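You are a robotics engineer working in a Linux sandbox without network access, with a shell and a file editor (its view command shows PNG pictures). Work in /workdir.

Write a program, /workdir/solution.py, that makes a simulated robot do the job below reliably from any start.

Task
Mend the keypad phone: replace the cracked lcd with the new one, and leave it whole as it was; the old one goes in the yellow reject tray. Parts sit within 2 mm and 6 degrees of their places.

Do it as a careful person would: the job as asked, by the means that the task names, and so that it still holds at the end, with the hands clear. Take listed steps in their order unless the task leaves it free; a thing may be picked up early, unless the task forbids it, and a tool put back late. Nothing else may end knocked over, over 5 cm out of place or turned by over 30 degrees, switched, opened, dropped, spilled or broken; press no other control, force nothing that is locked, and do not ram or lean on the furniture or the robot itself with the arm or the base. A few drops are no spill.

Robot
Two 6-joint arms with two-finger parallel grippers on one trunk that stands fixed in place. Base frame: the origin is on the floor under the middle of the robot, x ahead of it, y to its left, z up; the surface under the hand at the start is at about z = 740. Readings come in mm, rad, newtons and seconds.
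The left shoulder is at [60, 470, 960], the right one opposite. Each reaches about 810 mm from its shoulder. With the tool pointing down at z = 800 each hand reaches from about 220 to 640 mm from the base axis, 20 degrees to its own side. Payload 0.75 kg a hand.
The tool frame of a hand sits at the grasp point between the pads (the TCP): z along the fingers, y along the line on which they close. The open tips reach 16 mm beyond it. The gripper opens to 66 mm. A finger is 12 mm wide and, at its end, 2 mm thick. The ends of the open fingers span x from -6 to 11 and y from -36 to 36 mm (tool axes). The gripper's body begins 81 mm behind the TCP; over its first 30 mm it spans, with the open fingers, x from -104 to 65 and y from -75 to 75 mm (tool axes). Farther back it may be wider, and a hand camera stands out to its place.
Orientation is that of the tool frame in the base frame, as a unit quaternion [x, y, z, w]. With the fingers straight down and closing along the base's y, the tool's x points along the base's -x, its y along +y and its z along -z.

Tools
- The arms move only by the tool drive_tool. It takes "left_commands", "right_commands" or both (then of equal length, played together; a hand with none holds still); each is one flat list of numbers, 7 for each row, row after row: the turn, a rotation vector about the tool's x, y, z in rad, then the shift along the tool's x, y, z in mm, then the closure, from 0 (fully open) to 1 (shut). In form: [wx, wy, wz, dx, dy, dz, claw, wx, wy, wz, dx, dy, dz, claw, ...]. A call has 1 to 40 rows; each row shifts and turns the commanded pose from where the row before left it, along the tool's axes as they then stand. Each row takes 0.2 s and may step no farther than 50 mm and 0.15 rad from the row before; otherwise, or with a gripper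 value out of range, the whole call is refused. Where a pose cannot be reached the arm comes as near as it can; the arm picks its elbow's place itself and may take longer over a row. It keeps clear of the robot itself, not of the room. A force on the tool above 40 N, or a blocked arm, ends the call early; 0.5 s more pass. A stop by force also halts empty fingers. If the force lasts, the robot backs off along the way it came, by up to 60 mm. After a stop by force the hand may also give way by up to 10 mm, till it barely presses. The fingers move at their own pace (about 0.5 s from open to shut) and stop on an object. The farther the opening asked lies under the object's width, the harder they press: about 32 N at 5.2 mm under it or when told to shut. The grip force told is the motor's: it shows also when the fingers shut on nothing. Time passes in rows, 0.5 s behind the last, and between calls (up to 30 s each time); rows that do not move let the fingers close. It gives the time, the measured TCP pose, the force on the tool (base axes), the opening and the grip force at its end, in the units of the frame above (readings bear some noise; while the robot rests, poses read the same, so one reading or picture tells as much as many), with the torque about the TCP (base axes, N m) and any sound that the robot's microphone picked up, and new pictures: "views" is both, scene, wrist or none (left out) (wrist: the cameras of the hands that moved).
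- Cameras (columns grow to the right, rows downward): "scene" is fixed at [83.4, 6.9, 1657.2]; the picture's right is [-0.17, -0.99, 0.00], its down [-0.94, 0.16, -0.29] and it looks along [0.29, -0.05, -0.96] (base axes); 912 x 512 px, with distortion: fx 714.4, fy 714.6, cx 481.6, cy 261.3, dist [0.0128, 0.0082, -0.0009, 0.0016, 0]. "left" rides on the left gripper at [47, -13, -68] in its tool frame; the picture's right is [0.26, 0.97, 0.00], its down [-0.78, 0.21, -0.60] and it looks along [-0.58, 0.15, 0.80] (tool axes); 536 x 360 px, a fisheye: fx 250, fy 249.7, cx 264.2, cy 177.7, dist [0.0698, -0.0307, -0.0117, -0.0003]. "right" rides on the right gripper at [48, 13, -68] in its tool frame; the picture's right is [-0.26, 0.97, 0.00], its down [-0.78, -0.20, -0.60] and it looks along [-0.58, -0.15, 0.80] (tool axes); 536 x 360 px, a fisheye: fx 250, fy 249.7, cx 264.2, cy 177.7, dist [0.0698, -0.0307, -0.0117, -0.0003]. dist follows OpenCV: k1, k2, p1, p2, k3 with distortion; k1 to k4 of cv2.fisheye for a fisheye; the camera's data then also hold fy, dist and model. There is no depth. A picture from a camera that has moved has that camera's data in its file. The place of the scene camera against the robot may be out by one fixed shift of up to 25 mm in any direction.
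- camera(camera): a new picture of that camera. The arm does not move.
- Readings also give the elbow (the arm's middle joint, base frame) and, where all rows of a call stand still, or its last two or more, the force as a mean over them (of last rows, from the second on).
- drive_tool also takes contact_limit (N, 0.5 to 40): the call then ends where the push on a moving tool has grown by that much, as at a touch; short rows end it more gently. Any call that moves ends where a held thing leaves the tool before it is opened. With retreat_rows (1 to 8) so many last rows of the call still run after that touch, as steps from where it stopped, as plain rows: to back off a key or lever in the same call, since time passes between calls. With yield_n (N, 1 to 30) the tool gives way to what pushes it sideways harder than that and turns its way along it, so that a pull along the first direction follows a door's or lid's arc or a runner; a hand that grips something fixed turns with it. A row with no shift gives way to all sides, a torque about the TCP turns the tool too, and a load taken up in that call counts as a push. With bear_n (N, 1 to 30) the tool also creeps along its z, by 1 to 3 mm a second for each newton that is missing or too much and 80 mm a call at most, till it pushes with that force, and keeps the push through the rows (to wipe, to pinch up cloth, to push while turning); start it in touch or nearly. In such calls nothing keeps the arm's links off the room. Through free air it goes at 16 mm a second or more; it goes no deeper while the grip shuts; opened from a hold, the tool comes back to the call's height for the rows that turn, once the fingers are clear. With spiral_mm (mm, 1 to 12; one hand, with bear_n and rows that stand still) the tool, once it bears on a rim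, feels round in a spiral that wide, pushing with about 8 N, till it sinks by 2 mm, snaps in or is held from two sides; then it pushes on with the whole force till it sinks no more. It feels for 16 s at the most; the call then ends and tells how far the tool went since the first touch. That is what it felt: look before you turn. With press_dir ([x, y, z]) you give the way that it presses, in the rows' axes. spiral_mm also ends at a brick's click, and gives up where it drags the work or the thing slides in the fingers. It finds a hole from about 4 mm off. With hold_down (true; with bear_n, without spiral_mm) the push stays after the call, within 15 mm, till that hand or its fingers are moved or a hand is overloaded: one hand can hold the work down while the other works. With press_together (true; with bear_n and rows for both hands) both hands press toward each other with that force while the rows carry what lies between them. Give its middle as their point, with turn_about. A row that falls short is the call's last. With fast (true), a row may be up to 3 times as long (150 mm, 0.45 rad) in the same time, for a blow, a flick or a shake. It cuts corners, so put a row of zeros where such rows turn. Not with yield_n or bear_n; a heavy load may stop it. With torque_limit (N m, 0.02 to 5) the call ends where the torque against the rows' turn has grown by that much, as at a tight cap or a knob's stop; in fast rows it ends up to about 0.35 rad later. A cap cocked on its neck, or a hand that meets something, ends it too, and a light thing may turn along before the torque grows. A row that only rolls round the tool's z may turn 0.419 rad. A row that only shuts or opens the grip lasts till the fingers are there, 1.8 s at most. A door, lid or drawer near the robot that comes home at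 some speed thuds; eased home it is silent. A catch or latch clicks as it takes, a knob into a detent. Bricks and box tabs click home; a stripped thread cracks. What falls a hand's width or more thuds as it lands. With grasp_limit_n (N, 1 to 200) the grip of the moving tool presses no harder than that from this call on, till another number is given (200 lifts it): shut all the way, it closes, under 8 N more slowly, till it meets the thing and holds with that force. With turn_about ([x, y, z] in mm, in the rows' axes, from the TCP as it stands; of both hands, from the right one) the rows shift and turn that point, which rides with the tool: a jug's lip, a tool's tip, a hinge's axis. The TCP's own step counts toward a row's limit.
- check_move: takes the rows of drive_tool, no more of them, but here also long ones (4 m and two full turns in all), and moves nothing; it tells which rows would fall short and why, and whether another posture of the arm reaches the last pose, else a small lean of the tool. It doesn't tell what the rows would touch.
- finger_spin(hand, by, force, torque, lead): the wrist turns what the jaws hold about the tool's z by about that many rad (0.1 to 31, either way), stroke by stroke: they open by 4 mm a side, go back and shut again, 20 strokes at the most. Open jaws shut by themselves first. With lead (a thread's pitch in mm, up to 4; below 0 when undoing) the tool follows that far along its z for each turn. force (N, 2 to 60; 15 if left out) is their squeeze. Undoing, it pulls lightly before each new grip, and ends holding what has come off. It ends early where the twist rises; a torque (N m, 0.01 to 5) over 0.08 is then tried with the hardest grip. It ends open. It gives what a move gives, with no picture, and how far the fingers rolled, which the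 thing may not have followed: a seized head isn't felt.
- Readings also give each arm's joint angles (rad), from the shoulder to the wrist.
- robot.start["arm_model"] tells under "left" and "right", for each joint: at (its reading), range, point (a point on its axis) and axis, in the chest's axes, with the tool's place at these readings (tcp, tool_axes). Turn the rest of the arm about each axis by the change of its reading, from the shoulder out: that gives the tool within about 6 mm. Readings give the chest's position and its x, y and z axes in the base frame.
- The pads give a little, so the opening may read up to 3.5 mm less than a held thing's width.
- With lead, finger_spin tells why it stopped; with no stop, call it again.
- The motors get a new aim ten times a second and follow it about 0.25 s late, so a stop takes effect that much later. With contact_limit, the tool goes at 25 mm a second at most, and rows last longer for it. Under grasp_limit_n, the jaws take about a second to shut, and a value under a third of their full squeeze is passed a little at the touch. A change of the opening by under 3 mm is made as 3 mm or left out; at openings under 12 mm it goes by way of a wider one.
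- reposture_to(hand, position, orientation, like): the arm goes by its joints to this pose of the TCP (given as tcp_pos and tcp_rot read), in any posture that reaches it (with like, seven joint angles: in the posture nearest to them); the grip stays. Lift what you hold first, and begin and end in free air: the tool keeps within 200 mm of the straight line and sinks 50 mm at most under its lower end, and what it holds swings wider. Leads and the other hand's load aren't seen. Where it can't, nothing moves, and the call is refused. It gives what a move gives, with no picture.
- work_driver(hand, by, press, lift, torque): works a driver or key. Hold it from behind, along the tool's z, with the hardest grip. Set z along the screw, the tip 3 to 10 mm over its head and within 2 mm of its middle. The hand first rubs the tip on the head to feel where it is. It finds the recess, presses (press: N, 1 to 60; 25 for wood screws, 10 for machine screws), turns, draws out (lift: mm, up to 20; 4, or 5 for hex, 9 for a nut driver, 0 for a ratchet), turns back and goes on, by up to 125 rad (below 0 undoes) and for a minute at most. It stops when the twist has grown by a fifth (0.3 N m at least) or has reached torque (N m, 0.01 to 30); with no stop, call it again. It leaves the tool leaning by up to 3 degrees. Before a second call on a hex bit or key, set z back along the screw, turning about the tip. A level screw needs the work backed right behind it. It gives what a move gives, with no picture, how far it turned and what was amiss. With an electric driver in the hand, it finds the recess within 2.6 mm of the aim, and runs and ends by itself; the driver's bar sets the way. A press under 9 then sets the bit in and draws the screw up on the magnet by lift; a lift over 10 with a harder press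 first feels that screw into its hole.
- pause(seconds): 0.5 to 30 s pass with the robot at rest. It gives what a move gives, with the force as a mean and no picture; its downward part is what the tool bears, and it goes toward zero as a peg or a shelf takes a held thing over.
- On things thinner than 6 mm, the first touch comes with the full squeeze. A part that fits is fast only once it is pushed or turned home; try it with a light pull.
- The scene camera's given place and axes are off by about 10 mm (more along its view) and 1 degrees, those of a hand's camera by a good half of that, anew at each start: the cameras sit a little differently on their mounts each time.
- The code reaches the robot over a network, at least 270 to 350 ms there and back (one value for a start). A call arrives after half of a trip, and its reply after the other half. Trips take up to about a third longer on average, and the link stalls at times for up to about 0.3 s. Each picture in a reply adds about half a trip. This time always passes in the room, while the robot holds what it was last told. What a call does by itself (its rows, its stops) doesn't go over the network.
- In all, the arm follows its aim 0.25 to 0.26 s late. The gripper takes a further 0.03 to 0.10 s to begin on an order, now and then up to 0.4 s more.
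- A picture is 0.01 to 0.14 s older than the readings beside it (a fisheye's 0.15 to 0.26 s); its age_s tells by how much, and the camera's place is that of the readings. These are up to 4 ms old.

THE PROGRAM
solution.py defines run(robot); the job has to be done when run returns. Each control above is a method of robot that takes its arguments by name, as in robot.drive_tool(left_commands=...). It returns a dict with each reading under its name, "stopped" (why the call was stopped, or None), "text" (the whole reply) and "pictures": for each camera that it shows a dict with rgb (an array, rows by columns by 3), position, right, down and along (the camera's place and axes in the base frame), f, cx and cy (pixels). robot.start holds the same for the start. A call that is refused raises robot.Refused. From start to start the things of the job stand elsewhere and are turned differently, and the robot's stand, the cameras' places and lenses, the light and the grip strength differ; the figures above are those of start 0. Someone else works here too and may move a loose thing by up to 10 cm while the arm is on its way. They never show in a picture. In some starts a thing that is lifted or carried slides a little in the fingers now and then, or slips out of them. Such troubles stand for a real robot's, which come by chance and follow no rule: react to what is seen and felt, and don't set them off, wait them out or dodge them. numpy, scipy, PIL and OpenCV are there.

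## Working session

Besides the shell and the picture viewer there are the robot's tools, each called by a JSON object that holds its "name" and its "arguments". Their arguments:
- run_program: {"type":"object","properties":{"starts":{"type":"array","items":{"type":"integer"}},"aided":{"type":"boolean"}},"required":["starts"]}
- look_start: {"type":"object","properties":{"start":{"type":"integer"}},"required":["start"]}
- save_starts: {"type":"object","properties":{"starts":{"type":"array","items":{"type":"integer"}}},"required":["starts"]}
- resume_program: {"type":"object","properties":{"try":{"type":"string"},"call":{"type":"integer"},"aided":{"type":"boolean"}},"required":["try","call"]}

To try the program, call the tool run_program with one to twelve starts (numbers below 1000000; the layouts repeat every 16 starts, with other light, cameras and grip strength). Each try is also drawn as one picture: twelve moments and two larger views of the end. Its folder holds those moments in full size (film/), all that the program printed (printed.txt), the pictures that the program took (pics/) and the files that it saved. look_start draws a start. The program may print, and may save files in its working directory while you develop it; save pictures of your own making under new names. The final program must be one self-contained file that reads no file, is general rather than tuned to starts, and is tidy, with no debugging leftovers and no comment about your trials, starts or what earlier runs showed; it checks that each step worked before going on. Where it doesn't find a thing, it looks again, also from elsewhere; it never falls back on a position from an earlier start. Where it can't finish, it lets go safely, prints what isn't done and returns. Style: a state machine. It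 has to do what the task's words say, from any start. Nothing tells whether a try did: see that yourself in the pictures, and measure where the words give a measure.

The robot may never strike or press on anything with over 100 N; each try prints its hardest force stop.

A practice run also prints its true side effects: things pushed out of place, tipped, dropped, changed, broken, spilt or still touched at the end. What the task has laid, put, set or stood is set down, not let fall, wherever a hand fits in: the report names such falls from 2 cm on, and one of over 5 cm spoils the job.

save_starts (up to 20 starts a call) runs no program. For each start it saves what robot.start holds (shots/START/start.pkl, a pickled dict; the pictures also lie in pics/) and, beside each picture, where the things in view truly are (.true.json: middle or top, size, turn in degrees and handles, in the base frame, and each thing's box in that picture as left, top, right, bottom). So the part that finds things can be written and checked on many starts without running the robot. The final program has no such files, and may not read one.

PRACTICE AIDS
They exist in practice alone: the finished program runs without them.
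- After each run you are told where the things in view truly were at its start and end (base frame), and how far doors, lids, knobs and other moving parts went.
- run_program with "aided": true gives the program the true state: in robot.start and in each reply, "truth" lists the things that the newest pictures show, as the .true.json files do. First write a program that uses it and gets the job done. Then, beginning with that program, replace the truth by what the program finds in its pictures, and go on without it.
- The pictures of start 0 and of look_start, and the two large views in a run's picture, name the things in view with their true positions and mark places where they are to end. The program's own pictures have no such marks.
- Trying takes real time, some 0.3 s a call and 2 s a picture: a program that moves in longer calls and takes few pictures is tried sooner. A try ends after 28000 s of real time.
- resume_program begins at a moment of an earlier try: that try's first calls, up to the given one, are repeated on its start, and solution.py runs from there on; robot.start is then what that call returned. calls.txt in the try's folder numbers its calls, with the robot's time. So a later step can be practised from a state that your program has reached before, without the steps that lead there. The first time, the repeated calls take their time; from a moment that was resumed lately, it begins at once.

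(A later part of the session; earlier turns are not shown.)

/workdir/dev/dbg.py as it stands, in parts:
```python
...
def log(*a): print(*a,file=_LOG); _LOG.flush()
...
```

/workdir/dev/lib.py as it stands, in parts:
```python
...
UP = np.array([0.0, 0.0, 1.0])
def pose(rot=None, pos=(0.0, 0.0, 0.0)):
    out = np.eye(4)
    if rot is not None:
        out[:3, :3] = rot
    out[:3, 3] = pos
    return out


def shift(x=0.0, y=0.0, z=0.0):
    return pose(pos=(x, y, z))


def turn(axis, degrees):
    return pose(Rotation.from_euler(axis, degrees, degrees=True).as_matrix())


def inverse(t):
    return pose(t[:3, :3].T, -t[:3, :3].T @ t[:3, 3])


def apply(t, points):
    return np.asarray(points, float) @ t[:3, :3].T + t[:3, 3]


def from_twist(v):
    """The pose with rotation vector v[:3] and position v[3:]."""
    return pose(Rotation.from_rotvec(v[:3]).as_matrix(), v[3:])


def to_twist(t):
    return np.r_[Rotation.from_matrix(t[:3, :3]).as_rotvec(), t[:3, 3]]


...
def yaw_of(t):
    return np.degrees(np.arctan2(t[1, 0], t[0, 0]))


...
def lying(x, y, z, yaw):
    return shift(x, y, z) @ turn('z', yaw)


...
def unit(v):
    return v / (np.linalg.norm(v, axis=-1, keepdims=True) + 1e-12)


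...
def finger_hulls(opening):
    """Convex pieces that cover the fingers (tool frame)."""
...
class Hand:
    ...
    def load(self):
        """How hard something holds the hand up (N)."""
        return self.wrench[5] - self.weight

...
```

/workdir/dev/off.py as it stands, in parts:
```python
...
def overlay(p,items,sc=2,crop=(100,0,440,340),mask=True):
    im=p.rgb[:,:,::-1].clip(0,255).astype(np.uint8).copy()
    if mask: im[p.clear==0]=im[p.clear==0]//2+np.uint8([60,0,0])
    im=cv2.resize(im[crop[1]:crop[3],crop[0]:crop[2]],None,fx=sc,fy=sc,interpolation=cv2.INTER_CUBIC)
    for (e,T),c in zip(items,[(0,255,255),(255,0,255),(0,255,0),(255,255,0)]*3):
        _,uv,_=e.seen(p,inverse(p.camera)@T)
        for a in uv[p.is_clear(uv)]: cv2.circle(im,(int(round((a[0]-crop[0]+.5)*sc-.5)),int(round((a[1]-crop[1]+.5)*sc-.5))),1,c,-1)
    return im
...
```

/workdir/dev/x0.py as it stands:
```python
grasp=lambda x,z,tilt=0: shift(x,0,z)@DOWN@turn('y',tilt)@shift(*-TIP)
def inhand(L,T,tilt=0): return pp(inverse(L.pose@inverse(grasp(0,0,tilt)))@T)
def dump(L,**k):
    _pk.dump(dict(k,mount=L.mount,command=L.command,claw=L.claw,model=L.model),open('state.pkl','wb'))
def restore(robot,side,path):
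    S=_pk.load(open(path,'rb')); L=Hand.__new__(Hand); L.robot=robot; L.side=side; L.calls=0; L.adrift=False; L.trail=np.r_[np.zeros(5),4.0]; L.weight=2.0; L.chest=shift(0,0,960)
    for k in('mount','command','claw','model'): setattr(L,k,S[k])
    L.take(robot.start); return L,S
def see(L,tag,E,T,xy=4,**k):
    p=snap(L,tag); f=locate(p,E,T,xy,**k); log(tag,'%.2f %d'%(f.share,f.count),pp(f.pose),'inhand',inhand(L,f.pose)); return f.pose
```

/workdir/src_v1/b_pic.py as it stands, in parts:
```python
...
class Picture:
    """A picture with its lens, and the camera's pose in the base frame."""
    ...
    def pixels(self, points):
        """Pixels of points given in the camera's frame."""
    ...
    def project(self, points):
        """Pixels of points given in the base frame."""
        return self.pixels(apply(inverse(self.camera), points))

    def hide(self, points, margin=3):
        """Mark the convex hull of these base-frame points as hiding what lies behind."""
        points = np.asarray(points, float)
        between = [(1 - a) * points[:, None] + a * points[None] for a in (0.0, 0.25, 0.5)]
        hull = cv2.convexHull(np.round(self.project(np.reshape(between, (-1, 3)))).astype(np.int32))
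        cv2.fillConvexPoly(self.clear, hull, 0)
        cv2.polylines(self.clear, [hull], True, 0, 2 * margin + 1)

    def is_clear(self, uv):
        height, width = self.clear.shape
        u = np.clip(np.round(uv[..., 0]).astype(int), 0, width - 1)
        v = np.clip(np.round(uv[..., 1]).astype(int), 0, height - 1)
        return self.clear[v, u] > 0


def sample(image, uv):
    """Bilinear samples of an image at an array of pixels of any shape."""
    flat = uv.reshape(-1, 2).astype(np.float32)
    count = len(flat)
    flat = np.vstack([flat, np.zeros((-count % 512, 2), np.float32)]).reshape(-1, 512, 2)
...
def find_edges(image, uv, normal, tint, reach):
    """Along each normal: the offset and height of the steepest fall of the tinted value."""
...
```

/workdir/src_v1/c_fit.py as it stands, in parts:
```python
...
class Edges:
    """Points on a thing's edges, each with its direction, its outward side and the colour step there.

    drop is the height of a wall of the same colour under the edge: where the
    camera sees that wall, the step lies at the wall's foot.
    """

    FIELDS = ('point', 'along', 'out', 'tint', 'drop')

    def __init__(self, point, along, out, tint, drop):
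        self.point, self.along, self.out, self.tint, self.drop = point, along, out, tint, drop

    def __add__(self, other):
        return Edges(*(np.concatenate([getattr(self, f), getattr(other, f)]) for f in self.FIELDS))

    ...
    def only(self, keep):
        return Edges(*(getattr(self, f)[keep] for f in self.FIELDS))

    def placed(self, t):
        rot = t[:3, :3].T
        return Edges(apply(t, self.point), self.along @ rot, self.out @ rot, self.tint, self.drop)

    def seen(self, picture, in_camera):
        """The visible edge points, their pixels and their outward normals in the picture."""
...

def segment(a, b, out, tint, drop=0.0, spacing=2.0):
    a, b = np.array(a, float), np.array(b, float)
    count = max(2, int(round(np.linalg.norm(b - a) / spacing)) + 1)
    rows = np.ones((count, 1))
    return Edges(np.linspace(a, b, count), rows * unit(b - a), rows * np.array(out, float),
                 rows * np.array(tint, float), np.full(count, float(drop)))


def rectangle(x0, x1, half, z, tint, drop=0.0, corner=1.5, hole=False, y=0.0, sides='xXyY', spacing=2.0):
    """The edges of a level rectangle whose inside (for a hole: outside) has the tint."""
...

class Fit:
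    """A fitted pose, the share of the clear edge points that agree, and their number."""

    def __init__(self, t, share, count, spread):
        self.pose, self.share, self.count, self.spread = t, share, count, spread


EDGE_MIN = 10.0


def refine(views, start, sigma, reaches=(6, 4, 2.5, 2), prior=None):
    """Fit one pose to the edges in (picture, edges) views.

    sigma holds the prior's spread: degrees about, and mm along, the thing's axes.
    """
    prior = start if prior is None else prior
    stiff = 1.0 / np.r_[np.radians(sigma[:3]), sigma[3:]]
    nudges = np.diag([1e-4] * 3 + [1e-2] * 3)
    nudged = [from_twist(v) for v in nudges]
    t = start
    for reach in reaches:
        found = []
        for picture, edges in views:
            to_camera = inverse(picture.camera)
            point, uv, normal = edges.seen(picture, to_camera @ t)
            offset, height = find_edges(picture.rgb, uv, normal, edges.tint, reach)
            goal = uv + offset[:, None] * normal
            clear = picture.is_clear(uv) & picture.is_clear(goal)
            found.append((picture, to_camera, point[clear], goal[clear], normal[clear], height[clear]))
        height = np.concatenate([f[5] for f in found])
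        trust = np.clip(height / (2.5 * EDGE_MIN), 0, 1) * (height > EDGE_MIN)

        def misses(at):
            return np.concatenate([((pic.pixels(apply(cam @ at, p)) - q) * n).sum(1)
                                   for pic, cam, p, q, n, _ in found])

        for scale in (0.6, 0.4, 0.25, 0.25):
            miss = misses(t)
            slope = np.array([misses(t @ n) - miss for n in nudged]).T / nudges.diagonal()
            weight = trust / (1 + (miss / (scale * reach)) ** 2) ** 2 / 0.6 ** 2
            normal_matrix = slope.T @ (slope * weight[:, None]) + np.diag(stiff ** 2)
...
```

View /workdir/pics/m.png

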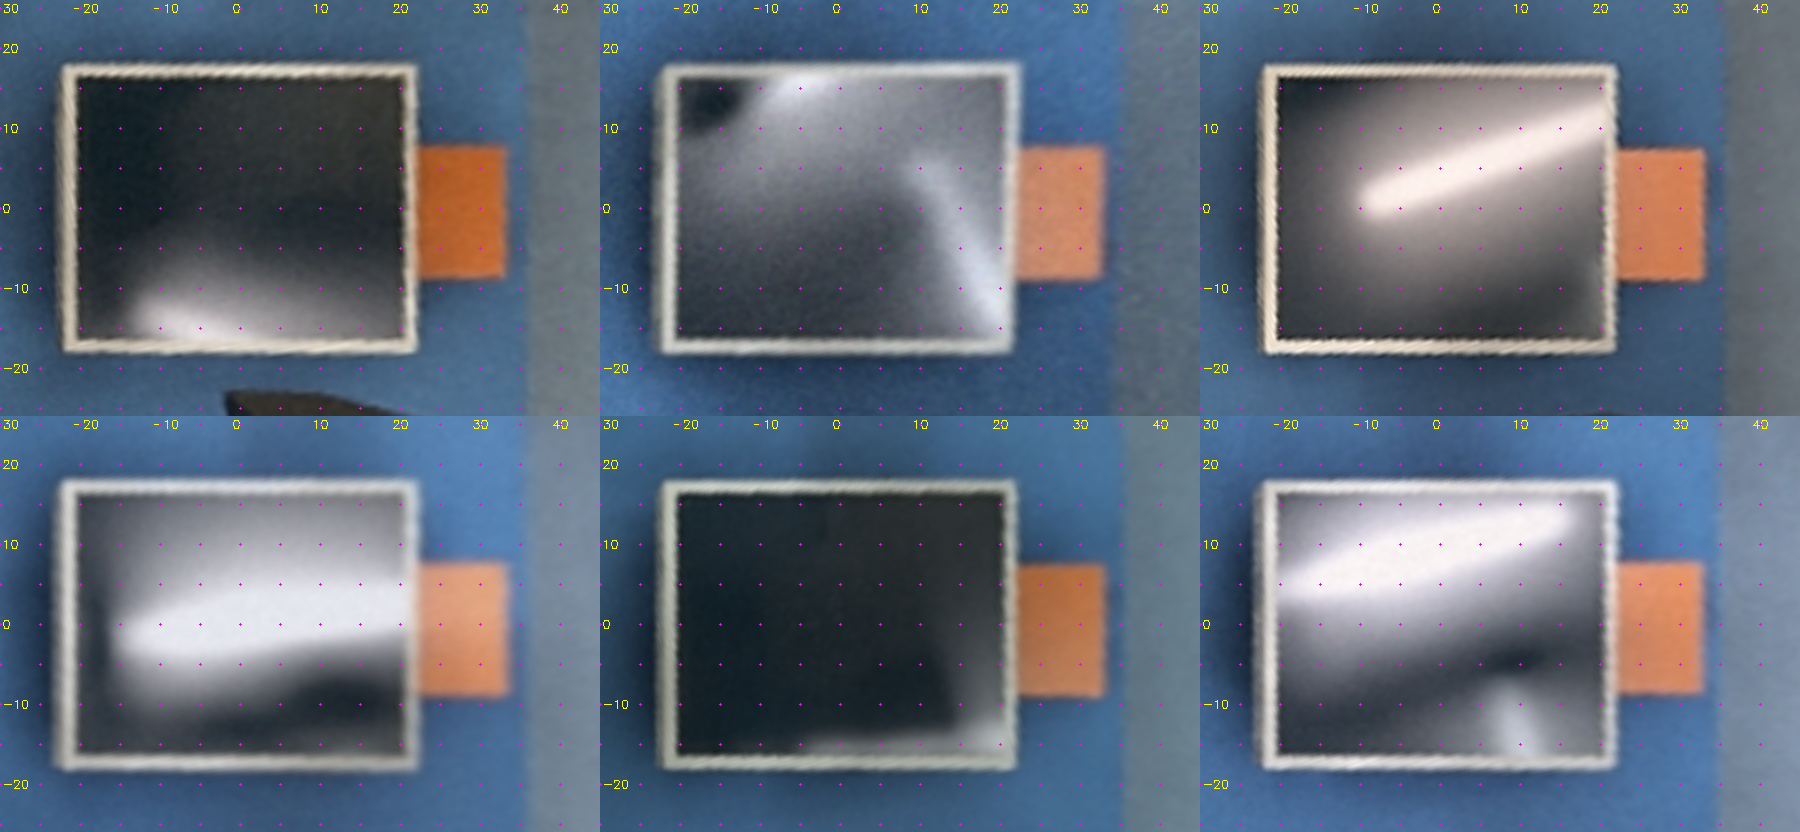

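```bash
cd /workdir; python3 - <<'E'
s=open('src/c_fit.py').read()
s=s.replace('''    drop is the height of a wall of the same colour under the edge: where the
    camera sees that wall, the step lies at the wall's foot.
''','''    drop is the height of a wall of the same colour under the edge: where the
    camera sees that wall, the step lies at the wall's foot. With a drop of NaN
    the wall's look is unknown, and the edge is left out there.
''')
a=s.index("    def placed(self"); b=s.index("def segment")
s=s[:a]+'''    def seen_from(self, in_camera):
        """The edges as they show to a camera in whose frame the thing has this pose."""
        facing = ((inverse(in_camera)[:3, 3] - self.point) * self.out).sum(1) > 0
        point = self.point - np.outer(np.where(facing, self.drop, 0.0), UP)
        return Edges(point, self.along, self.out, self.tint, self.drop).only(np.isfinite(point[:, 2]))

    def outline(self, picture, in_camera):
        """The points' pixels, and their outward normals in the picture."""
        uv, ahead, outside = picture.pixels(apply(in_camera, np.array(
            [self.point, self.point + 0.3 * self.along, self.point + 0.3 * self.out])))
        normal = unit(ahead - uv)[:, ::-1] * [1, -1]
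        return uv, normal * np.where(((outside - uv) * normal).sum(1) < 0, -1, 1)[:, None]


'''+s[b:]
a=s.index("class Fit:")
s=s[:a]+'''class Fit:
    """A fitted pose, with the number of edge points in view and of those that agree."""

    def __init__(self, t, in_view, count):
        self.pose, self.in_view, self.count = t, in_view, count
        self.share = count / max(in_view, 1)


EDGE_MIN = 10.0


def refine(views, start, sigma, reaches=(6, 4, 2.5, 2), prior=None):
    """Fit one pose to the edges in (picture, edges) views.

    sigma holds the prior's spread: degrees about, and mm along, the thing's axes.
    """
    prior = start if prior is None else prior
    stiff = 1.0 / np.r_[np.radians(sigma[:3]), sigma[3:]]
    nudges = np.diag([1e-4] * 3 + [1e-2] * 3)
    nudged = [from_twist(v) for v in nudges]
    t = start
    for reach in reaches:
        found = []
        for picture, model in views:
            to_camera = inverse(picture.camera)
            edges = model.seen_from(to_camera @ t)
            uv, normal = edges.outline(picture, to_camera @ t)
            offset, height = find_edges(picture.rgb, uv, normal, edges.tint, reach)
            goal = uv + offset[:, None] * normal
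            clear = picture.is_clear(uv) & picture.is_clear(goal)
            found.append((picture, to_camera, edges.point[clear], goal[clear], normal[clear], height[clear]))
        height = np.concatenate([f[5] for f in found])
        trust = np.clip(height / (2.5 * EDGE_MIN), 0, 1) * (height > EDGE_MIN)

        def misses(at):
            return np.concatenate([((pic.pixels(apply(cam @ at, p)) - q) * n).sum(1)
                                   for pic, cam, p, q, n, _ in found])

        for scale in (0.6, 0.4, 0.25, 0.25):
            miss = misses(t)
            slope = np.array([misses(t @ n) - miss for n in nudged]).T / nudges.diagonal()
            weight = trust / (1 + (miss / (scale * max(reach, 2))) ** 2) ** 2 / 0.6 ** 2
            normal_matrix = slope.T @ (slope * weight[:, None]) + np.diag(stiff ** 2)
            pull = slope.T @ (weight * miss) + stiff ** 2 * to_twist(inverse(prior) @ t)
            t = t @ from_twist(-np.linalg.solve(normal_matrix, pull))
    return Fit(t, len(height), int(((np.abs(misses(t)) < 0.8) & (height > EDGE_MIN)).sum()))


def best_guesses(picture, edges, guesses, keep=3, blur=1.5):
    """The poses, of many, at which the edges best meet the picture's colour steps."""
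    image = cv2.GaussianBlur(picture.rgb, (0, 0), blur)
    guesses = inverse(picture.camera) @ np.asarray(guesses)
    edges = edges.seen_from(guesses[len(guesses) // 2]).only(slice(None, None, max(1, len(edges) // 80)))
    scores = []
    for chunk in np.array_split(guesses, 1 + len(guesses) // 1000):
        uv, outside = (picture.pixels(p @ chunk[:, :3, :3].transpose(0, 2, 1) + chunk[:, None, :3, 3])
                       for p in (edges.point, edges.point + 0.3 * edges.out))
        step = unit(outside - uv) * 1.3 * blur
        fall = ((sample(image, uv - step) - sample(image, uv + step)) * edges.tint).sum(-1)
        scores.append((np.tanh(fall / 30.0) * picture.is_clear(uv)).sum(1))
    best = []
    for i in np.argsort(-np.concatenate(scores))[:300]:
        if all(np.abs(apply(guesses[i], edges.point) - apply(b, edges.point)).max() > 3.0 for b in best):
            best.append(guesses[i])
            if len(best) == keep:
                break
    return [picture.camera @ b for b in best]


def spread_around(t, xy, step, yaws=(0.0,), heights=(0.0,)):
    """A grid of poses round t, in its own axes."""
    line = np.arange(-np.ceil(xy / step), np.ceil(xy / step) + 0.5) * step
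    grid = np.array(np.meshgrid(line, line, heights)).reshape(3, -1).T
    out = np.tile(np.array([turn('z', yaw) for yaw in yaws])[:, None], (1, len(grid), 1, 1))
    out[:, :, :3, 3] = grid
    return t @ out.reshape(-1, 4, 4)


def locate(picture, edges, guess, xy, yaw=4.0, height=0.0, sigma=(3, 3, 6, 10, 10, 6)):
    """Search round a guess for the thing, and fit it; the guess wins unless another fit is clearly better."""
    distance = np.linalg.norm(guess[:3, 3] - picture.camera[:3, 3])
    pixel = distance / picture.focal[0]
    blur = np.clip(0.7 / pixel, 0.6, 1.5)
    step = max(1.0, 2.0 * blur * pixel)
    size = np.linalg.norm(edges.point[:, :2], axis=1).max()
    yaws = np.linspace(-yaw, yaw, 1 + 2 * int(np.ceil(np.radians(yaw) * size / (1.5 * step))))
    heights = np.linspace(-height, height, 1 + 2 * int(np.ceil(height * size / distance / (1.5 * step))))
    reaches = np.clip(np.array([2.4, 1.6, 1.0, 0.8]) / pixel, 1.5, 6.0)
    starts = [guess] + best_guesses(picture, edges, spread_around(guess, xy, step, yaws, heights), blur=blur)
    fits = [refine([(picture, edges)], s, np.array(sigma, float), reaches, guess) for s in starts]
    return max(fits, key=lambda fit: fit.count * (1.05 if fit is fits[0] else 1.0))


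'''
open('src/c_fit.py','w').write(s)
s=open('src/b_pic.py').read()
s=s.replace('''        return self.clear[v, u] > 0
''','''        return self.clear[v, u] > 0

    def colours(self, points):
        """The colours seen at base-frame points, and which of them are in view."""
        uv = self.project(points)
        return sample(self.rgb, uv), self.is_clear(uv)
''')
open('src/b_pic.py','w').write(s)
E
cat > src/d_models.py <<'E'
# ---------------------------------------------------- the things, and finding them
# Each thing's frame lies in the middle of its top, with x toward the phone's keypad end.

TABLE = 740.0
BRIGHT = np.array([0.33, 0.34, 0.33])
RED = np.array([1.0, -1.0, 0.0])
GREEN = np.array([-1.0, 1.0, 0.0])
ORANGE = np.array([0.8, 0.0, -0.8])
YELLOW = np.array([0.4, 0.4, -0.8])
PALE = np.array([0.5, 0.25, 0.25])

FASCIA_EDGES = (rectangle(-57.0, 57.0, 25.0, 0.0, RED, drop=6.2, corner=10.0)
                + rectangle(-46.5, -7.5, 18.2, 0.0, RED, drop=0.45, hole=True)
                + rectangle(3.65, 49.25, 18.2, 0.0, RED, drop=0.45, hole=True))


def key_edges(row, column, tint):
    x, y = 8.6 * (row - 2), 11.5 * (column - 1)
    return rectangle(x - 3.85, x + 3.85, 5.3, 0.0, tint, corner=1.2, y=y, spacing=2.7)


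MAT_EDGES = sum((key_edges(row, column, -BRIGHT) for row in range(1, 5) for column in range(3)),
                key_edges(0, 0, 1.5 * GREEN) + key_edges(0, 2, RED))

LCD_EDGES = (rectangle(-22.0, 22.0, 18.0, 0.0, PALE, drop=np.nan, sides='xyY')
             + segment((22.0, -16.5, 0), (22.0, -9.5, 0), (1, 0, 0), PALE, np.nan)
             + segment((22.0, 9.5, 0), (22.0, 16.5, 0), (1, 0, 0), PALE, np.nan)
             + segment((22.0, -6.0, 0), (22.0, 6.0, 0), (1, 0, 0), -ORANGE, np.nan)
             + rectangle(-20.5, 20.5, 16.5, 0.0, BRIGHT, hole=True)
             + rectangle(25.0, 36.0, 8.0, -3.6, ORANGE, sides='XyY', spacing=1.3))

TRAY_EDGES = rectangle(-55.0, 55.0, 45.0, 0.0, YELLOW, drop=22.0, corner=11.0, spacing=3.0)


class Patch:
    """A plainly coloured piece of a thing: its hues, its area in mm2 and its place on the thing."""

    def __init__(self, hues, saturation, area, place):
        self.hues, self.saturation, self.area, self.place = hues, saturation, area, place

    def blobs(self, picture, centre, radius, pitch=1.25):
        """Middles of such pieces in the level square round a base-frame point, the nearest first."""
        line = np.arange(-radius, radius, pitch)
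        points = np.stack(np.meshgrid(centre[0] + line, centre[1] + line, centre[2]), -1)[:, :, 0]
        colours, in_view = picture.colours(points)
        hue, saturation, value = cv2.split(cv2.cvtColor(colours, cv2.COLOR_RGB2HSV))
        mask = (in_view & (value > 50) & (saturation > self.saturation)
                & ((hue - self.hues[0]) % 360 < self.hues[1] - self.hues[0]))
        _, _, stats, middles = cv2.connectedComponentsWithStats(mask.astype(np.uint8))
        fitting = np.abs(np.log(stats[1:, cv2.CC_STAT_AREA] * pitch ** 2 / self.area) + 0.3) < 1.0
        middles = middles[1:][fitting] * pitch - radius
        return [centre + np.r_[m, 0.0] for m in sorted(middles, key=np.linalg.norm)]


class Thing:
    """Something that the cameras can find: its looks, its size and where it was last seen."""

    def __init__(self, name, edges, patch, length, width, height):
        self.name, self.edges, self.patch = name, edges, patch
        self.length, self.width, self.height = length, width, height
        self.pose = None

    def agrees(self, picture, fit):
        return fit.share > 0.6 and fit.count > 0.35 * len(self.edges)

    def candidates(self, picture, centre, radius, top):
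        """Fits of the thing, with its top at about this height, at each patch of its colour."""
        slack = 0.05 * np.sqrt(self.patch.area)
        for blob in self.patch.blobs(picture, np.r_[centre[:2], top], radius)[:8]:
            pixel = np.linalg.norm(blob - picture.camera[:3, 3]) / picture.focal[0]
            guesses = spread_around(shift(*blob), 2.0 + slack, 1.0 + slack / 2, np.arange(0.0, 360.0, 4.0))
            guesses = guesses @ shift(*-np.array(self.patch.place))
            starts = best_guesses(picture, self.edges, guesses, keep=3, blur=np.clip(1.2 / pixel, 0.8, 3.0))
            fits = [locate(picture, self.edges, start, 2.0 + slack, 4.0, 0.06 * pixel * picture.focal[0],
                           (5, 5, 10, 20, 20, 20)) for start in starts]
            yield max(fits, key=lambda fit: fit.count)


FASCIA = Thing('fascia', FASCIA_EDGES, Patch((-18, 16), 0.38, 2600.0, (-2.0, 0.0, 0.0)), 114.0, 50.0, 7.0)
MAT = Thing('key mat', MAT_EDGES, Patch((85, 170), 0.25, 80.0, (-17.2, -11.5, 0.0)), 48.0, 39.0, 7.2)
LCD = Thing('lcd', LCD_EDGES, Patch((10, 38), 0.28, 200.0, (28.5, 0.0, 0.0)), 72.0, 36.0, 5.5)
TRAY = Thing('tray', TRAY_EDGES, Patch((36, 65), 0.45, 10500.0, (0.0, 0.0, 0.0)), 110.0, 90.0, 22.0)
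E
./mk.sh e21.py; cd dev; sed -i 's/_,uv,_=e.seen(p,inverse(p.camera)@T)/uv,_=e.seen_from(inverse(p.camera)@T).outline(p,inverse(p.camera)@T)/' off.py
cat > t23.py <<'E'
from off import *
import time,json,glob,sys
TR={}
for s in range(16):
    T={}
    for f in glob.glob(f'/workdir/shots/{s}/pics/*.true.json'):
        for t in json.load(open(f))['things']: T[t['name']]=t
    TR[s]=T
def true(s,n):
    t=TR[s%16].get(n)
    if t is None: return None
    return lying(*t['centre'][:2],t['foot_top_z'][1],t['yaw'])@shift(-7 if 'lcd' in n else 0,0,0)
if __name__=='__main__':
  for s in(0,1,2,3,4,5,10,12):
    S=pickle.load(open(f'/workdir/shots/{s}/start.pkl','rb'))
    for r in pickle.load(open(f'/workdir/runs/021_start{s}/sv.pkl','rb')):
        p=Picture(r['data']); out=[]; t0=time.time()
        if r['pose'] is not None:
            for h in finger_hulls(66): p.hide(apply(r['pose'],h),6)
        for th,n,top in((FASCIA,'fascia',774),(MAT,'key mat',775),(LCD,'new lcd',757),(TRAY,'reject tray',762)):
            T=true(s,n)
            for f in th.candidates(p,np.array([420.,0]),450,top):
                d=inverse(T)@f.pose if T is not None else np.eye(4); ok=np.hypot(*d[:2,3])<60
                if ok or f.share>0.4: out.append(f"{n[:5] if ok else '!!'+n[:5]} {f.share:.2f}/{f.count} {np.hypot(*d[:2,3]):.0f},{d[2,3]:.0f} y{yaw_of(d):.0f}")
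        print(s,r['tag'],'%.1fs'%(time.time()-t0),' | '.join(out))
E
python3 t23.py
```

```text
0 scene 10.9s fasci 0.98/277 24,-16 y1 | key m 0.84/164 20,-29 y0 | !!key m 0.58/114 337,38 y-28 | new l 0.75/101 30,-8 y-1 | !!new l 0.70/94 405,61 y-34 | rejec 1.00/108 20,-27 y-179
0 left0 2.3s new l 0.67/91 17,2 y3 | rejec 0.87/26 11,11 y94
0 left1 4.1s fasci 0.97/230 7,5 y2 | !!fasci 0.48/113 330,-2 y1 | key m 0.65/128 7,0 y2 | new l 0.69/92 16,-1 y1
0 right0 3.6s !!fasci 0.44/98 267,-16 y160 | !!fasci 0.73/207 352,-43 y-10 | rejec 1.00/92 14,10 y-1
0 right1 4.5s fasci 0.79/220 28,8 y179 | !!fasci 0.74/210 333,-35 y-9 | key m 0.62/121 18,15 y-0 | new l 0.59/33 25,3 y102 | rejec 1.00/104 17,10 y0
1 scene 10.1s fasci 0.99/280 15,-8 y0 | key m 0.86/168 14,-26 y-0 | !!key m 0.50/71 393,6 y-29 | new l 0.93/126 16,-5 y-1 | !!new l 0.48/65 468,28 y150 | !!new l 0.67/90 455,56 y-40 | !!new l 0.43/58 509,15 y-48 | rejec 1.00/108 13,-10 y-0
1 left0 6.9s fasci 0.51/116 19,-10 y3 | !!fasci 0.76/165 318,-46 y-23 | key m 0.62/24 3,1 y-7 | new l 0.70/94 7,-1 y2 | !!new l 0.53/71 410,-11 y-130 | !!new l 0.44/59 313,-13 y-31 | !!new l 0.57/77 346,-29 y153 | rejec 0.99/80 16,-6 y-176
1 left1 4.7s fasci 0.94/264 5,1 y2 | key m 0.76/148 6,-3 y2 | !!new l 0.45/52 398,1 y53 | rejec 0.49/21 17,-11 y94
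1 right0 8.2s fasci 0.53/141 37,-2 y4 | !!fasci 0.65/183 324,-34 y-175 | key m 0.19/35 30,8 y3 | !!new l 0.45/61 456,-20 y-25 | rejec 0.94/82 21,12 y-178
1 right1 6.2s fasci 0.22/40 7,-1 y-85 | !!fasci 0.62/174 312,-33 y-176 | !!new l 0.47/64 432,-7 y-33 | rejec 0.30/20 9,7 y2
2 scene 6.3s key m 0.38/74 26,0 y-1 | !!new l 0.41/56 280,-4 y-36 | rejec 0.66/71 26,-8 y179
2 left0 2.4s fasci 0.21/40 31,-0 y-101 | new l 0.77/104 18,-3 y-3
2 left1 4.8s fasci 0.92/252 13,-7 y-3 | key m 0.59/116 11,-6 y-4 | new l 0.79/107 20,3 y-3
2 right0 2.9s !!fasci 0.61/121 207,-12 y-95 | !!fasci 0.42/119 242,-8 y-12 | rejec 1.00/87 17,-10 y-3
2 right1 6.4s fasci 0.96/224 17,5 y-2 | !!fasci 0.46/130 237,-7 y-12 | key m 0.55/108 18,4 y-3 | new l 0.95/38 12,34 y-2 | !!new l 0.40/61 349,-20 y-47 | rejec 1.00/69 22,-6 y-1
3 scene 9.8s fasci 0.98/275 14,0 y-0 | key m 0.75/147 14,-14 y-1 | !!key m 0.56/109 396,6 y-33 | !!new l 0.47/64 569,6 y-8 | !!new l 0.69/93 530,36 y-2 | new l 0.75/101 14,5 y0 | rejec 1.00/108 12,-1 y-0
3 left0 3.7s fasci 0.82/221 20,-7 y178 | !!fasci 0.94/266 400,-38 y-27 | key m 0.52/100 23,-3 y-2 | new l 0.71/65 33,19 y-1 | rejec 1.00/36 26,10 y177
3 left1 4.9s fasci 0.85/241 18,9 y-2 | !!fasci 0.43/122 294,9 y-109 | key m 0.62/121 20,3 y-3 | new l 0.60/81 21,1 y-2
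3 right0 5.7s fasci 0.93/148 23,-13 y-0 | !!fasci 0.49/137 302,-25 y157 | key m 0.59/71 10,-1 y0 | !!new l 0.50/67 222,-7 y-151 | rejec 0.98/106 2,-2 y-1
3 right1 4.6s fasci 0.44/81 36,-7 y173 | !!fasci 0.46/116 282,-22 y-95 | rejec 0.97/75 6,-0 y-1
4 scene 10.8s fasci 0.98/277 9,-2 y0 | key m 0.78/152 10,-17 y-1 | new l 0.75/101 8,3 y-1 | rejec 1.00/108 10,-9 y-180
4 left0 2.2s new l 0.87/118 12,-5 y-5 | rejec 0.83/24 49,10 y85
4 left1 2.1s fasci 0.97/273 5,-7 y-3 | key m 0.65/128 6,-6 y-4 | new l 0.95/128 15,-0 y-3
4 right0 2.3s !!fasci 0.70/197 353,-49 y170 | new l 0.70/95 11,14 y-2 | !!new l 0.43/66 455,23 y-41 | rejec 1.00/95 9,-15 y-1
4 right1 5.1s fasci 0.86/243 13,-5 y-1 | !!fasci 0.65/182 335,-35 y-16 | key m 0.68/134 12,-9 y-2 | !!new l 0.41/63 466,17 y-44 | rejec 1.00/108 16,-15 y-1
5 scene 8.3s fasci 0.99/279 35,-2 y0 | key m 0.79/154 29,-25 y-1 | !!key m 0.62/121 417,29 y-30 | new l 0.87/117 37,3 y-1 | !!new l 0.48/65 685,-11 y-168 | !!new l 0.71/96 574,57 y-61 | rejec 0.99/107 26,-26 y-1
5 left0 3.0s fasci 0.52/118 15,-20 y-6 | !!fasci 0.66/157 331,-14 y-43 | key m 0.21/40 38,-18 y175
5 left1 5.9s fasci 0.98/275 11,-10 y-4 | key m 0.51/99 11,-15 y-6 | new l 0.60/81 30,6 y-6 | !!rejec 0.60/65 78,8 y-95
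5 right0 3.9s !!fasci 0.60/170 413,-41 y175 | !!new l 0.44/60 598,-1 y153 | rejec 1.00/108 8,0 y-0
5 right1 3.5s fasci 0.77/217 18,-0 y179 | !!fasci 0.52/146 369,-12 y158 | key m 0.59/116 9,6 y0 | !!new l 0.48/65 600,-4 y154 | rejec 1.00/108 10,2 y0
10 scene 8.1s fasci 0.98/276 21,3 y-0 | key m 0.74/145 23,-10 y-1 | new l 0.76/102 19,11 y-1 | !!new l 0.41/56 201,-15 y11 | !!new l 0.42/57 193,-5 y13 | rejec 1.00/108 22,-4 y179
10 left0 3.5s fasci 0.50/125 6,6 y2 | key m 0.48/40 25,-9 y-3 | !!new l 0.41/55 234,-7 y-77 | !!new l 0.43/58 236,-8 y102 | new l 0.62/84 32,16 y-2
10 left1 7.4s fasci 0.99/233 24,11 y0 | !!fasci 0.50/141 398,-22 y85 | key m 0.45/74 24,7 y-2 | !!new l 0.42/57 242,-7 y101 | new l 0.75/58 49,23 y0 | rejec 1.00/70 28,8 y179
10 right0 4.0s !!fasci 0.50/107 270,-2 y-176 | !!new l 0.45/61 362,-11 y-151 | rejec 0.94/78 14,-16 y177
10 right1 6.3s fasci 0.92/260 13,-11 y-3 | !!fasci 0.46/87 277,4 y100 | key m 0.57/111 13,-11 y-4 | !!new l 0.46/62 280,-7 y1 | !!new l 0.47/63 291,-1 y-172 | new l 0.61/83 26,-7 y-8 | rejec 0.99/100 14,-12 y176
12 scene 8.2s fasci 0.99/279 38,3 y-1 | key m 0.72/141 43,-17 y-2 | !!key m 0.47/92 458,-7 y-27 | new l 0.72/97 37,21 y-3 | !!new l 0.55/74 508,-8 y-109 | rejec 1.00/108 42,8 y-1
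12 left0 2.0s !!fasci 0.50/140 364,-5 y-114 | new l 0.70/94 22,14 y-3 | !!new l 0.54/73 319,-6 y80
12 left1 3.9s fasci 0.83/222 24,8 y-2 | key m 0.57/110 26,7 y-2 | new l 0.73/98 24,9 y-3 | !!new l 0.47/64 316,-5 y78 | !!new l 0.47/64 344,2 y153 | rejec 0.35/24 42,5 y-3
12 right0 3.1s fasci 0.56/120 20,-13 y-176 | !!fasci 0.65/183 371,-34 y-179 | key m 0.43/85 14,1 y1 | !!new l 0.41/32 321,4 y91
12 right1 5.8s fasci 0.73/207 19,-9 y-176 | key m 0.49/96 14,-2 y2 | new l 0.59/79 36,-20 y3 | !!new l 0.44/60 366,-13 y-3 | rejec 0.63/36 7,3 y-180
```

```bash
cd /workdir; ls; cat mk.sh; wc -l src/*.py dev/dbg.py dev/x0.py dev/e20b.py; cat src/a_geo.py src/b_pic.py
```

```text
__pycache__
dev
mk.sh
pics
runs
shots
solution.py
src
src_v1
start0
tools_ov.py
#!/bin/bash
cd /workdir; cat src/[a-e]_*.py > dev/lib.py; cat dev/lib.py dev/dbg.py dev/$1 > solution.py; python3 -m py_compile solution.py
   78 src/a_geo.py
   91 src/b_pic.py
  151 src/c_fit.py
   82 src/d_models.py
  191 src/e_hand.py
   30 dev/dbg.py
   10 dev/x0.py
   33 dev/e20b.py
  666 total
import cv2
import numpy as np
from scipy.spatial.transform import Rotation

# ---------------------------------------------------------------- rigid poses

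UP = np.array([0.0, 0.0, 1.0])


def pose(rot=None, pos=(0.0, 0.0, 0.0)):
    out = np.eye(4)
    if rot is not None:
        out[:3, :3] = rot
    out[:3, 3] = pos
    return out


def shift(x=0.0, y=0.0, z=0.0):
    return pose(pos=(x, y, z))


def turn(axis, degrees):
    return pose(Rotation.from_euler(axis, degrees, degrees=True).as_matrix())


def inverse(t):
    return pose(t[:3, :3].T, -t[:3, :3].T @ t[:3, 3])


def apply(t, points):
    return np.asarray(points, float) @ t[:3, :3].T + t[:3, 3]


def from_twist(v):
    """The pose with rotation vector v[:3] and position v[3:]."""
    return pose(Rotation.from_rotvec(v[:3]).as_matrix(), v[3:])


def to_twist(t):
    return np.r_[Rotation.from_matrix(t[:3, :3]).as_rotvec(), t[:3, 3]]


def gap(goal, now):
    """Turn and shift from one pose to another, in base axes."""
    return np.r_[Rotation.from_matrix(goal[:3, :3] @ now[:3, :3].T).as_rotvec(),
                 goal[:3, 3] - now[:3, 3]]


def moved(t, v):
    """A pose after a turn about its own origin and a shift, in base axes."""
    return pose(Rotation.from_rotvec(v[:3]).as_matrix() @ t[:3, :3], t[:3, 3] + v[3:])


def raised(t, height):
    return shift(z=height) @ t


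def yaw_of(t):
    return np.degrees(np.arctan2(t[1, 0], t[0, 0]))


def lean_of(t):
    """Degrees between a pose's z and the z of the frame it is given in."""
    return np.degrees(np.arccos(np.clip(t[2, 2], -1.0, 1.0)))


def lying(x, y, z, yaw):
    return shift(x, y, z) @ turn('z', yaw)


def wrapped(degrees):
    return (degrees + 180.0) % 360.0 - 180.0


def unit(v):
    return v / (np.linalg.norm(v, axis=-1, keepdims=True) + 1e-12)


# ------------------------------------------------------------------- pictures

class Picture:
    """A picture with its lens, and the camera's pose in the base frame."""

    def __init__(self, data, camera=None):
        self.rgb = cv2.GaussianBlur(np.asarray(data['rgb'], np.float32), (0, 0), 0.6)
        self.focal = np.array([data['f'], data.get('fy', data['f'])], float)
        self.centre = np.array([data['cx'], data['cy']], float)
        self.dist = np.r_[np.asarray(data.get('dist', []), float), np.zeros(5)]
        self.fisheye = data.get('model') == 'fisheye'
        if camera is None:
            u, _, v = np.linalg.svd(np.array([data['right'], data['down'], data['along']], float).T)
            camera = pose(u @ v, data['position'])
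        self.camera = camera
        height, width = self.rgb.shape[:2]
        self.clear = np.zeros((height, width), np.uint8)
        self.clear[3:-3, 3:-3] = 1
        if self.fisheye:
            v, u = np.ogrid[:height, :width]
            self.clear[np.hypot(u - self.centre[0], v - self.centre[1]) > 1.02 * self.focal[0]] = 0

    def pixels(self, points):
        """Pixels of points given in the camera's frame."""
        p, k = np.asarray(points, float), self.dist
        if self.fisheye:
            r = np.hypot(p[..., 0], p[..., 1]) + 1e-9
            t = np.minimum(np.arctan2(r, p[..., 2]), 1.35)
            t2 = t * t
            xy = p[..., :2] * (t * (1 + t2 * (k[0] + t2 * (k[1] + t2 * (k[2] + t2 * k[3])))) / r)[..., None]
        else:
            depth = np.maximum(p[..., 2], 1.0)
            a, b = np.clip(p[..., 0] / depth, -2, 2), np.clip(p[..., 1] / depth, -2, 2)
            r2 = a * a + b * b
            s = 1 + r2 * (k[0] + r2 * (k[1] + r2 * k[4]))
            xy = np.stack([a * s + 2 * k[2] * a * b + k[3] * (r2 + 2 * a * a),
                           b * s + k[2] * (r2 + 2 * b * b) + 2 * k[3] * a * b], -1)
        return xy * self.focal + self.centre

    def project(self, points):
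        """Pixels of points given in the base frame."""
        return self.pixels(apply(inverse(self.camera), points))

    def hide(self, points, margin=3):
        """Mark the convex hull of these base-frame points as hiding what lies behind."""
        points = np.asarray(points, float)
        between = [(1 - a) * points[:, None] + a * points[None] for a in (0.0, 0.25, 0.5)]
        hull = cv2.convexHull(np.round(self.project(np.reshape(between, (-1, 3)))).astype(np.int32))
        cv2.fillConvexPoly(self.clear, hull, 0)
        cv2.polylines(self.clear, [hull], True, 0, 2 * margin + 1)

    def is_clear(self, uv):
        height, width = self.clear.shape
        u = np.clip(np.round(uv[..., 0]).astype(int), 0, width - 1)
        v = np.clip(np.round(uv[..., 1]).astype(int), 0, height - 1)
        return self.clear[v, u] > 0

    def colours(self, points):
        """The colours seen at base-frame points, and which of them are in view."""
        uv = self.project(points)
        return sample(self.rgb, uv), self.is_clear(uv)


def sample(image, uv):
    """Bilinear samples of an image at an array of pixels of any shape."""
    flat = uv.reshape(-1, 2).astype(np.float32)
    count = len(flat)
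    flat = np.vstack([flat, np.zeros((-count % 512, 2), np.float32)]).reshape(-1, 512, 2)
    out = cv2.remap(image, flat[..., 0], flat[..., 1], cv2.INTER_LINEAR, borderMode=cv2.BORDER_REPLICATE)
    return out.reshape((-1,) + image.shape[2:])[:count].reshape(uv.shape[:-1] + image.shape[2:])


def find_edges(image, uv, normal, tint, reach):
    """Along each normal: the offset and height of the steepest fall of the tinted value."""
    steps = np.arange(-reach - 1.5, reach + 1.51, 0.5)
    side = normal[:, ::-1] * [1, -1]
    line = uv[:, None] + steps[None, :, None] * normal[:, None]
    colours = sum(sample(image, line + a * side[:, None]) for a in (-1, 0, 1)) / 3
    profile = np.einsum('nkc,nc->nk', colours, tint)
    fall = (profile[:, :-4] - profile[:, 4:] + profile[:, 1:-3] - profile[:, 3:-1]) / 1.5
    steps = steps[2:-2]
    peak = np.zeros(fall.shape, bool)
    peak[:, 1:-1] = (fall[:, 1:-1] >= fall[:, :-2]) & (fall[:, 1:-1] >= fall[:, 2:])
    merit = np.where(peak, np.sqrt(np.maximum(fall, 0)) * np.exp(-0.5 * (steps / reach) ** 2), 0)
    at = np.clip(merit.argmax(1), 1, len(steps) - 2)
    rows = np.arange(len(uv))
    a, b, c = fall[rows, at - 1], fall[rows, at], fall[rows, at + 1]
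    offset = steps[at] + 0.5 * np.clip(0.5 * (a - c) / np.minimum(a - 2 * b + c, -1e-6), -1, 1)
    return offset, np.where(peak[rows, at], b, 0)
```

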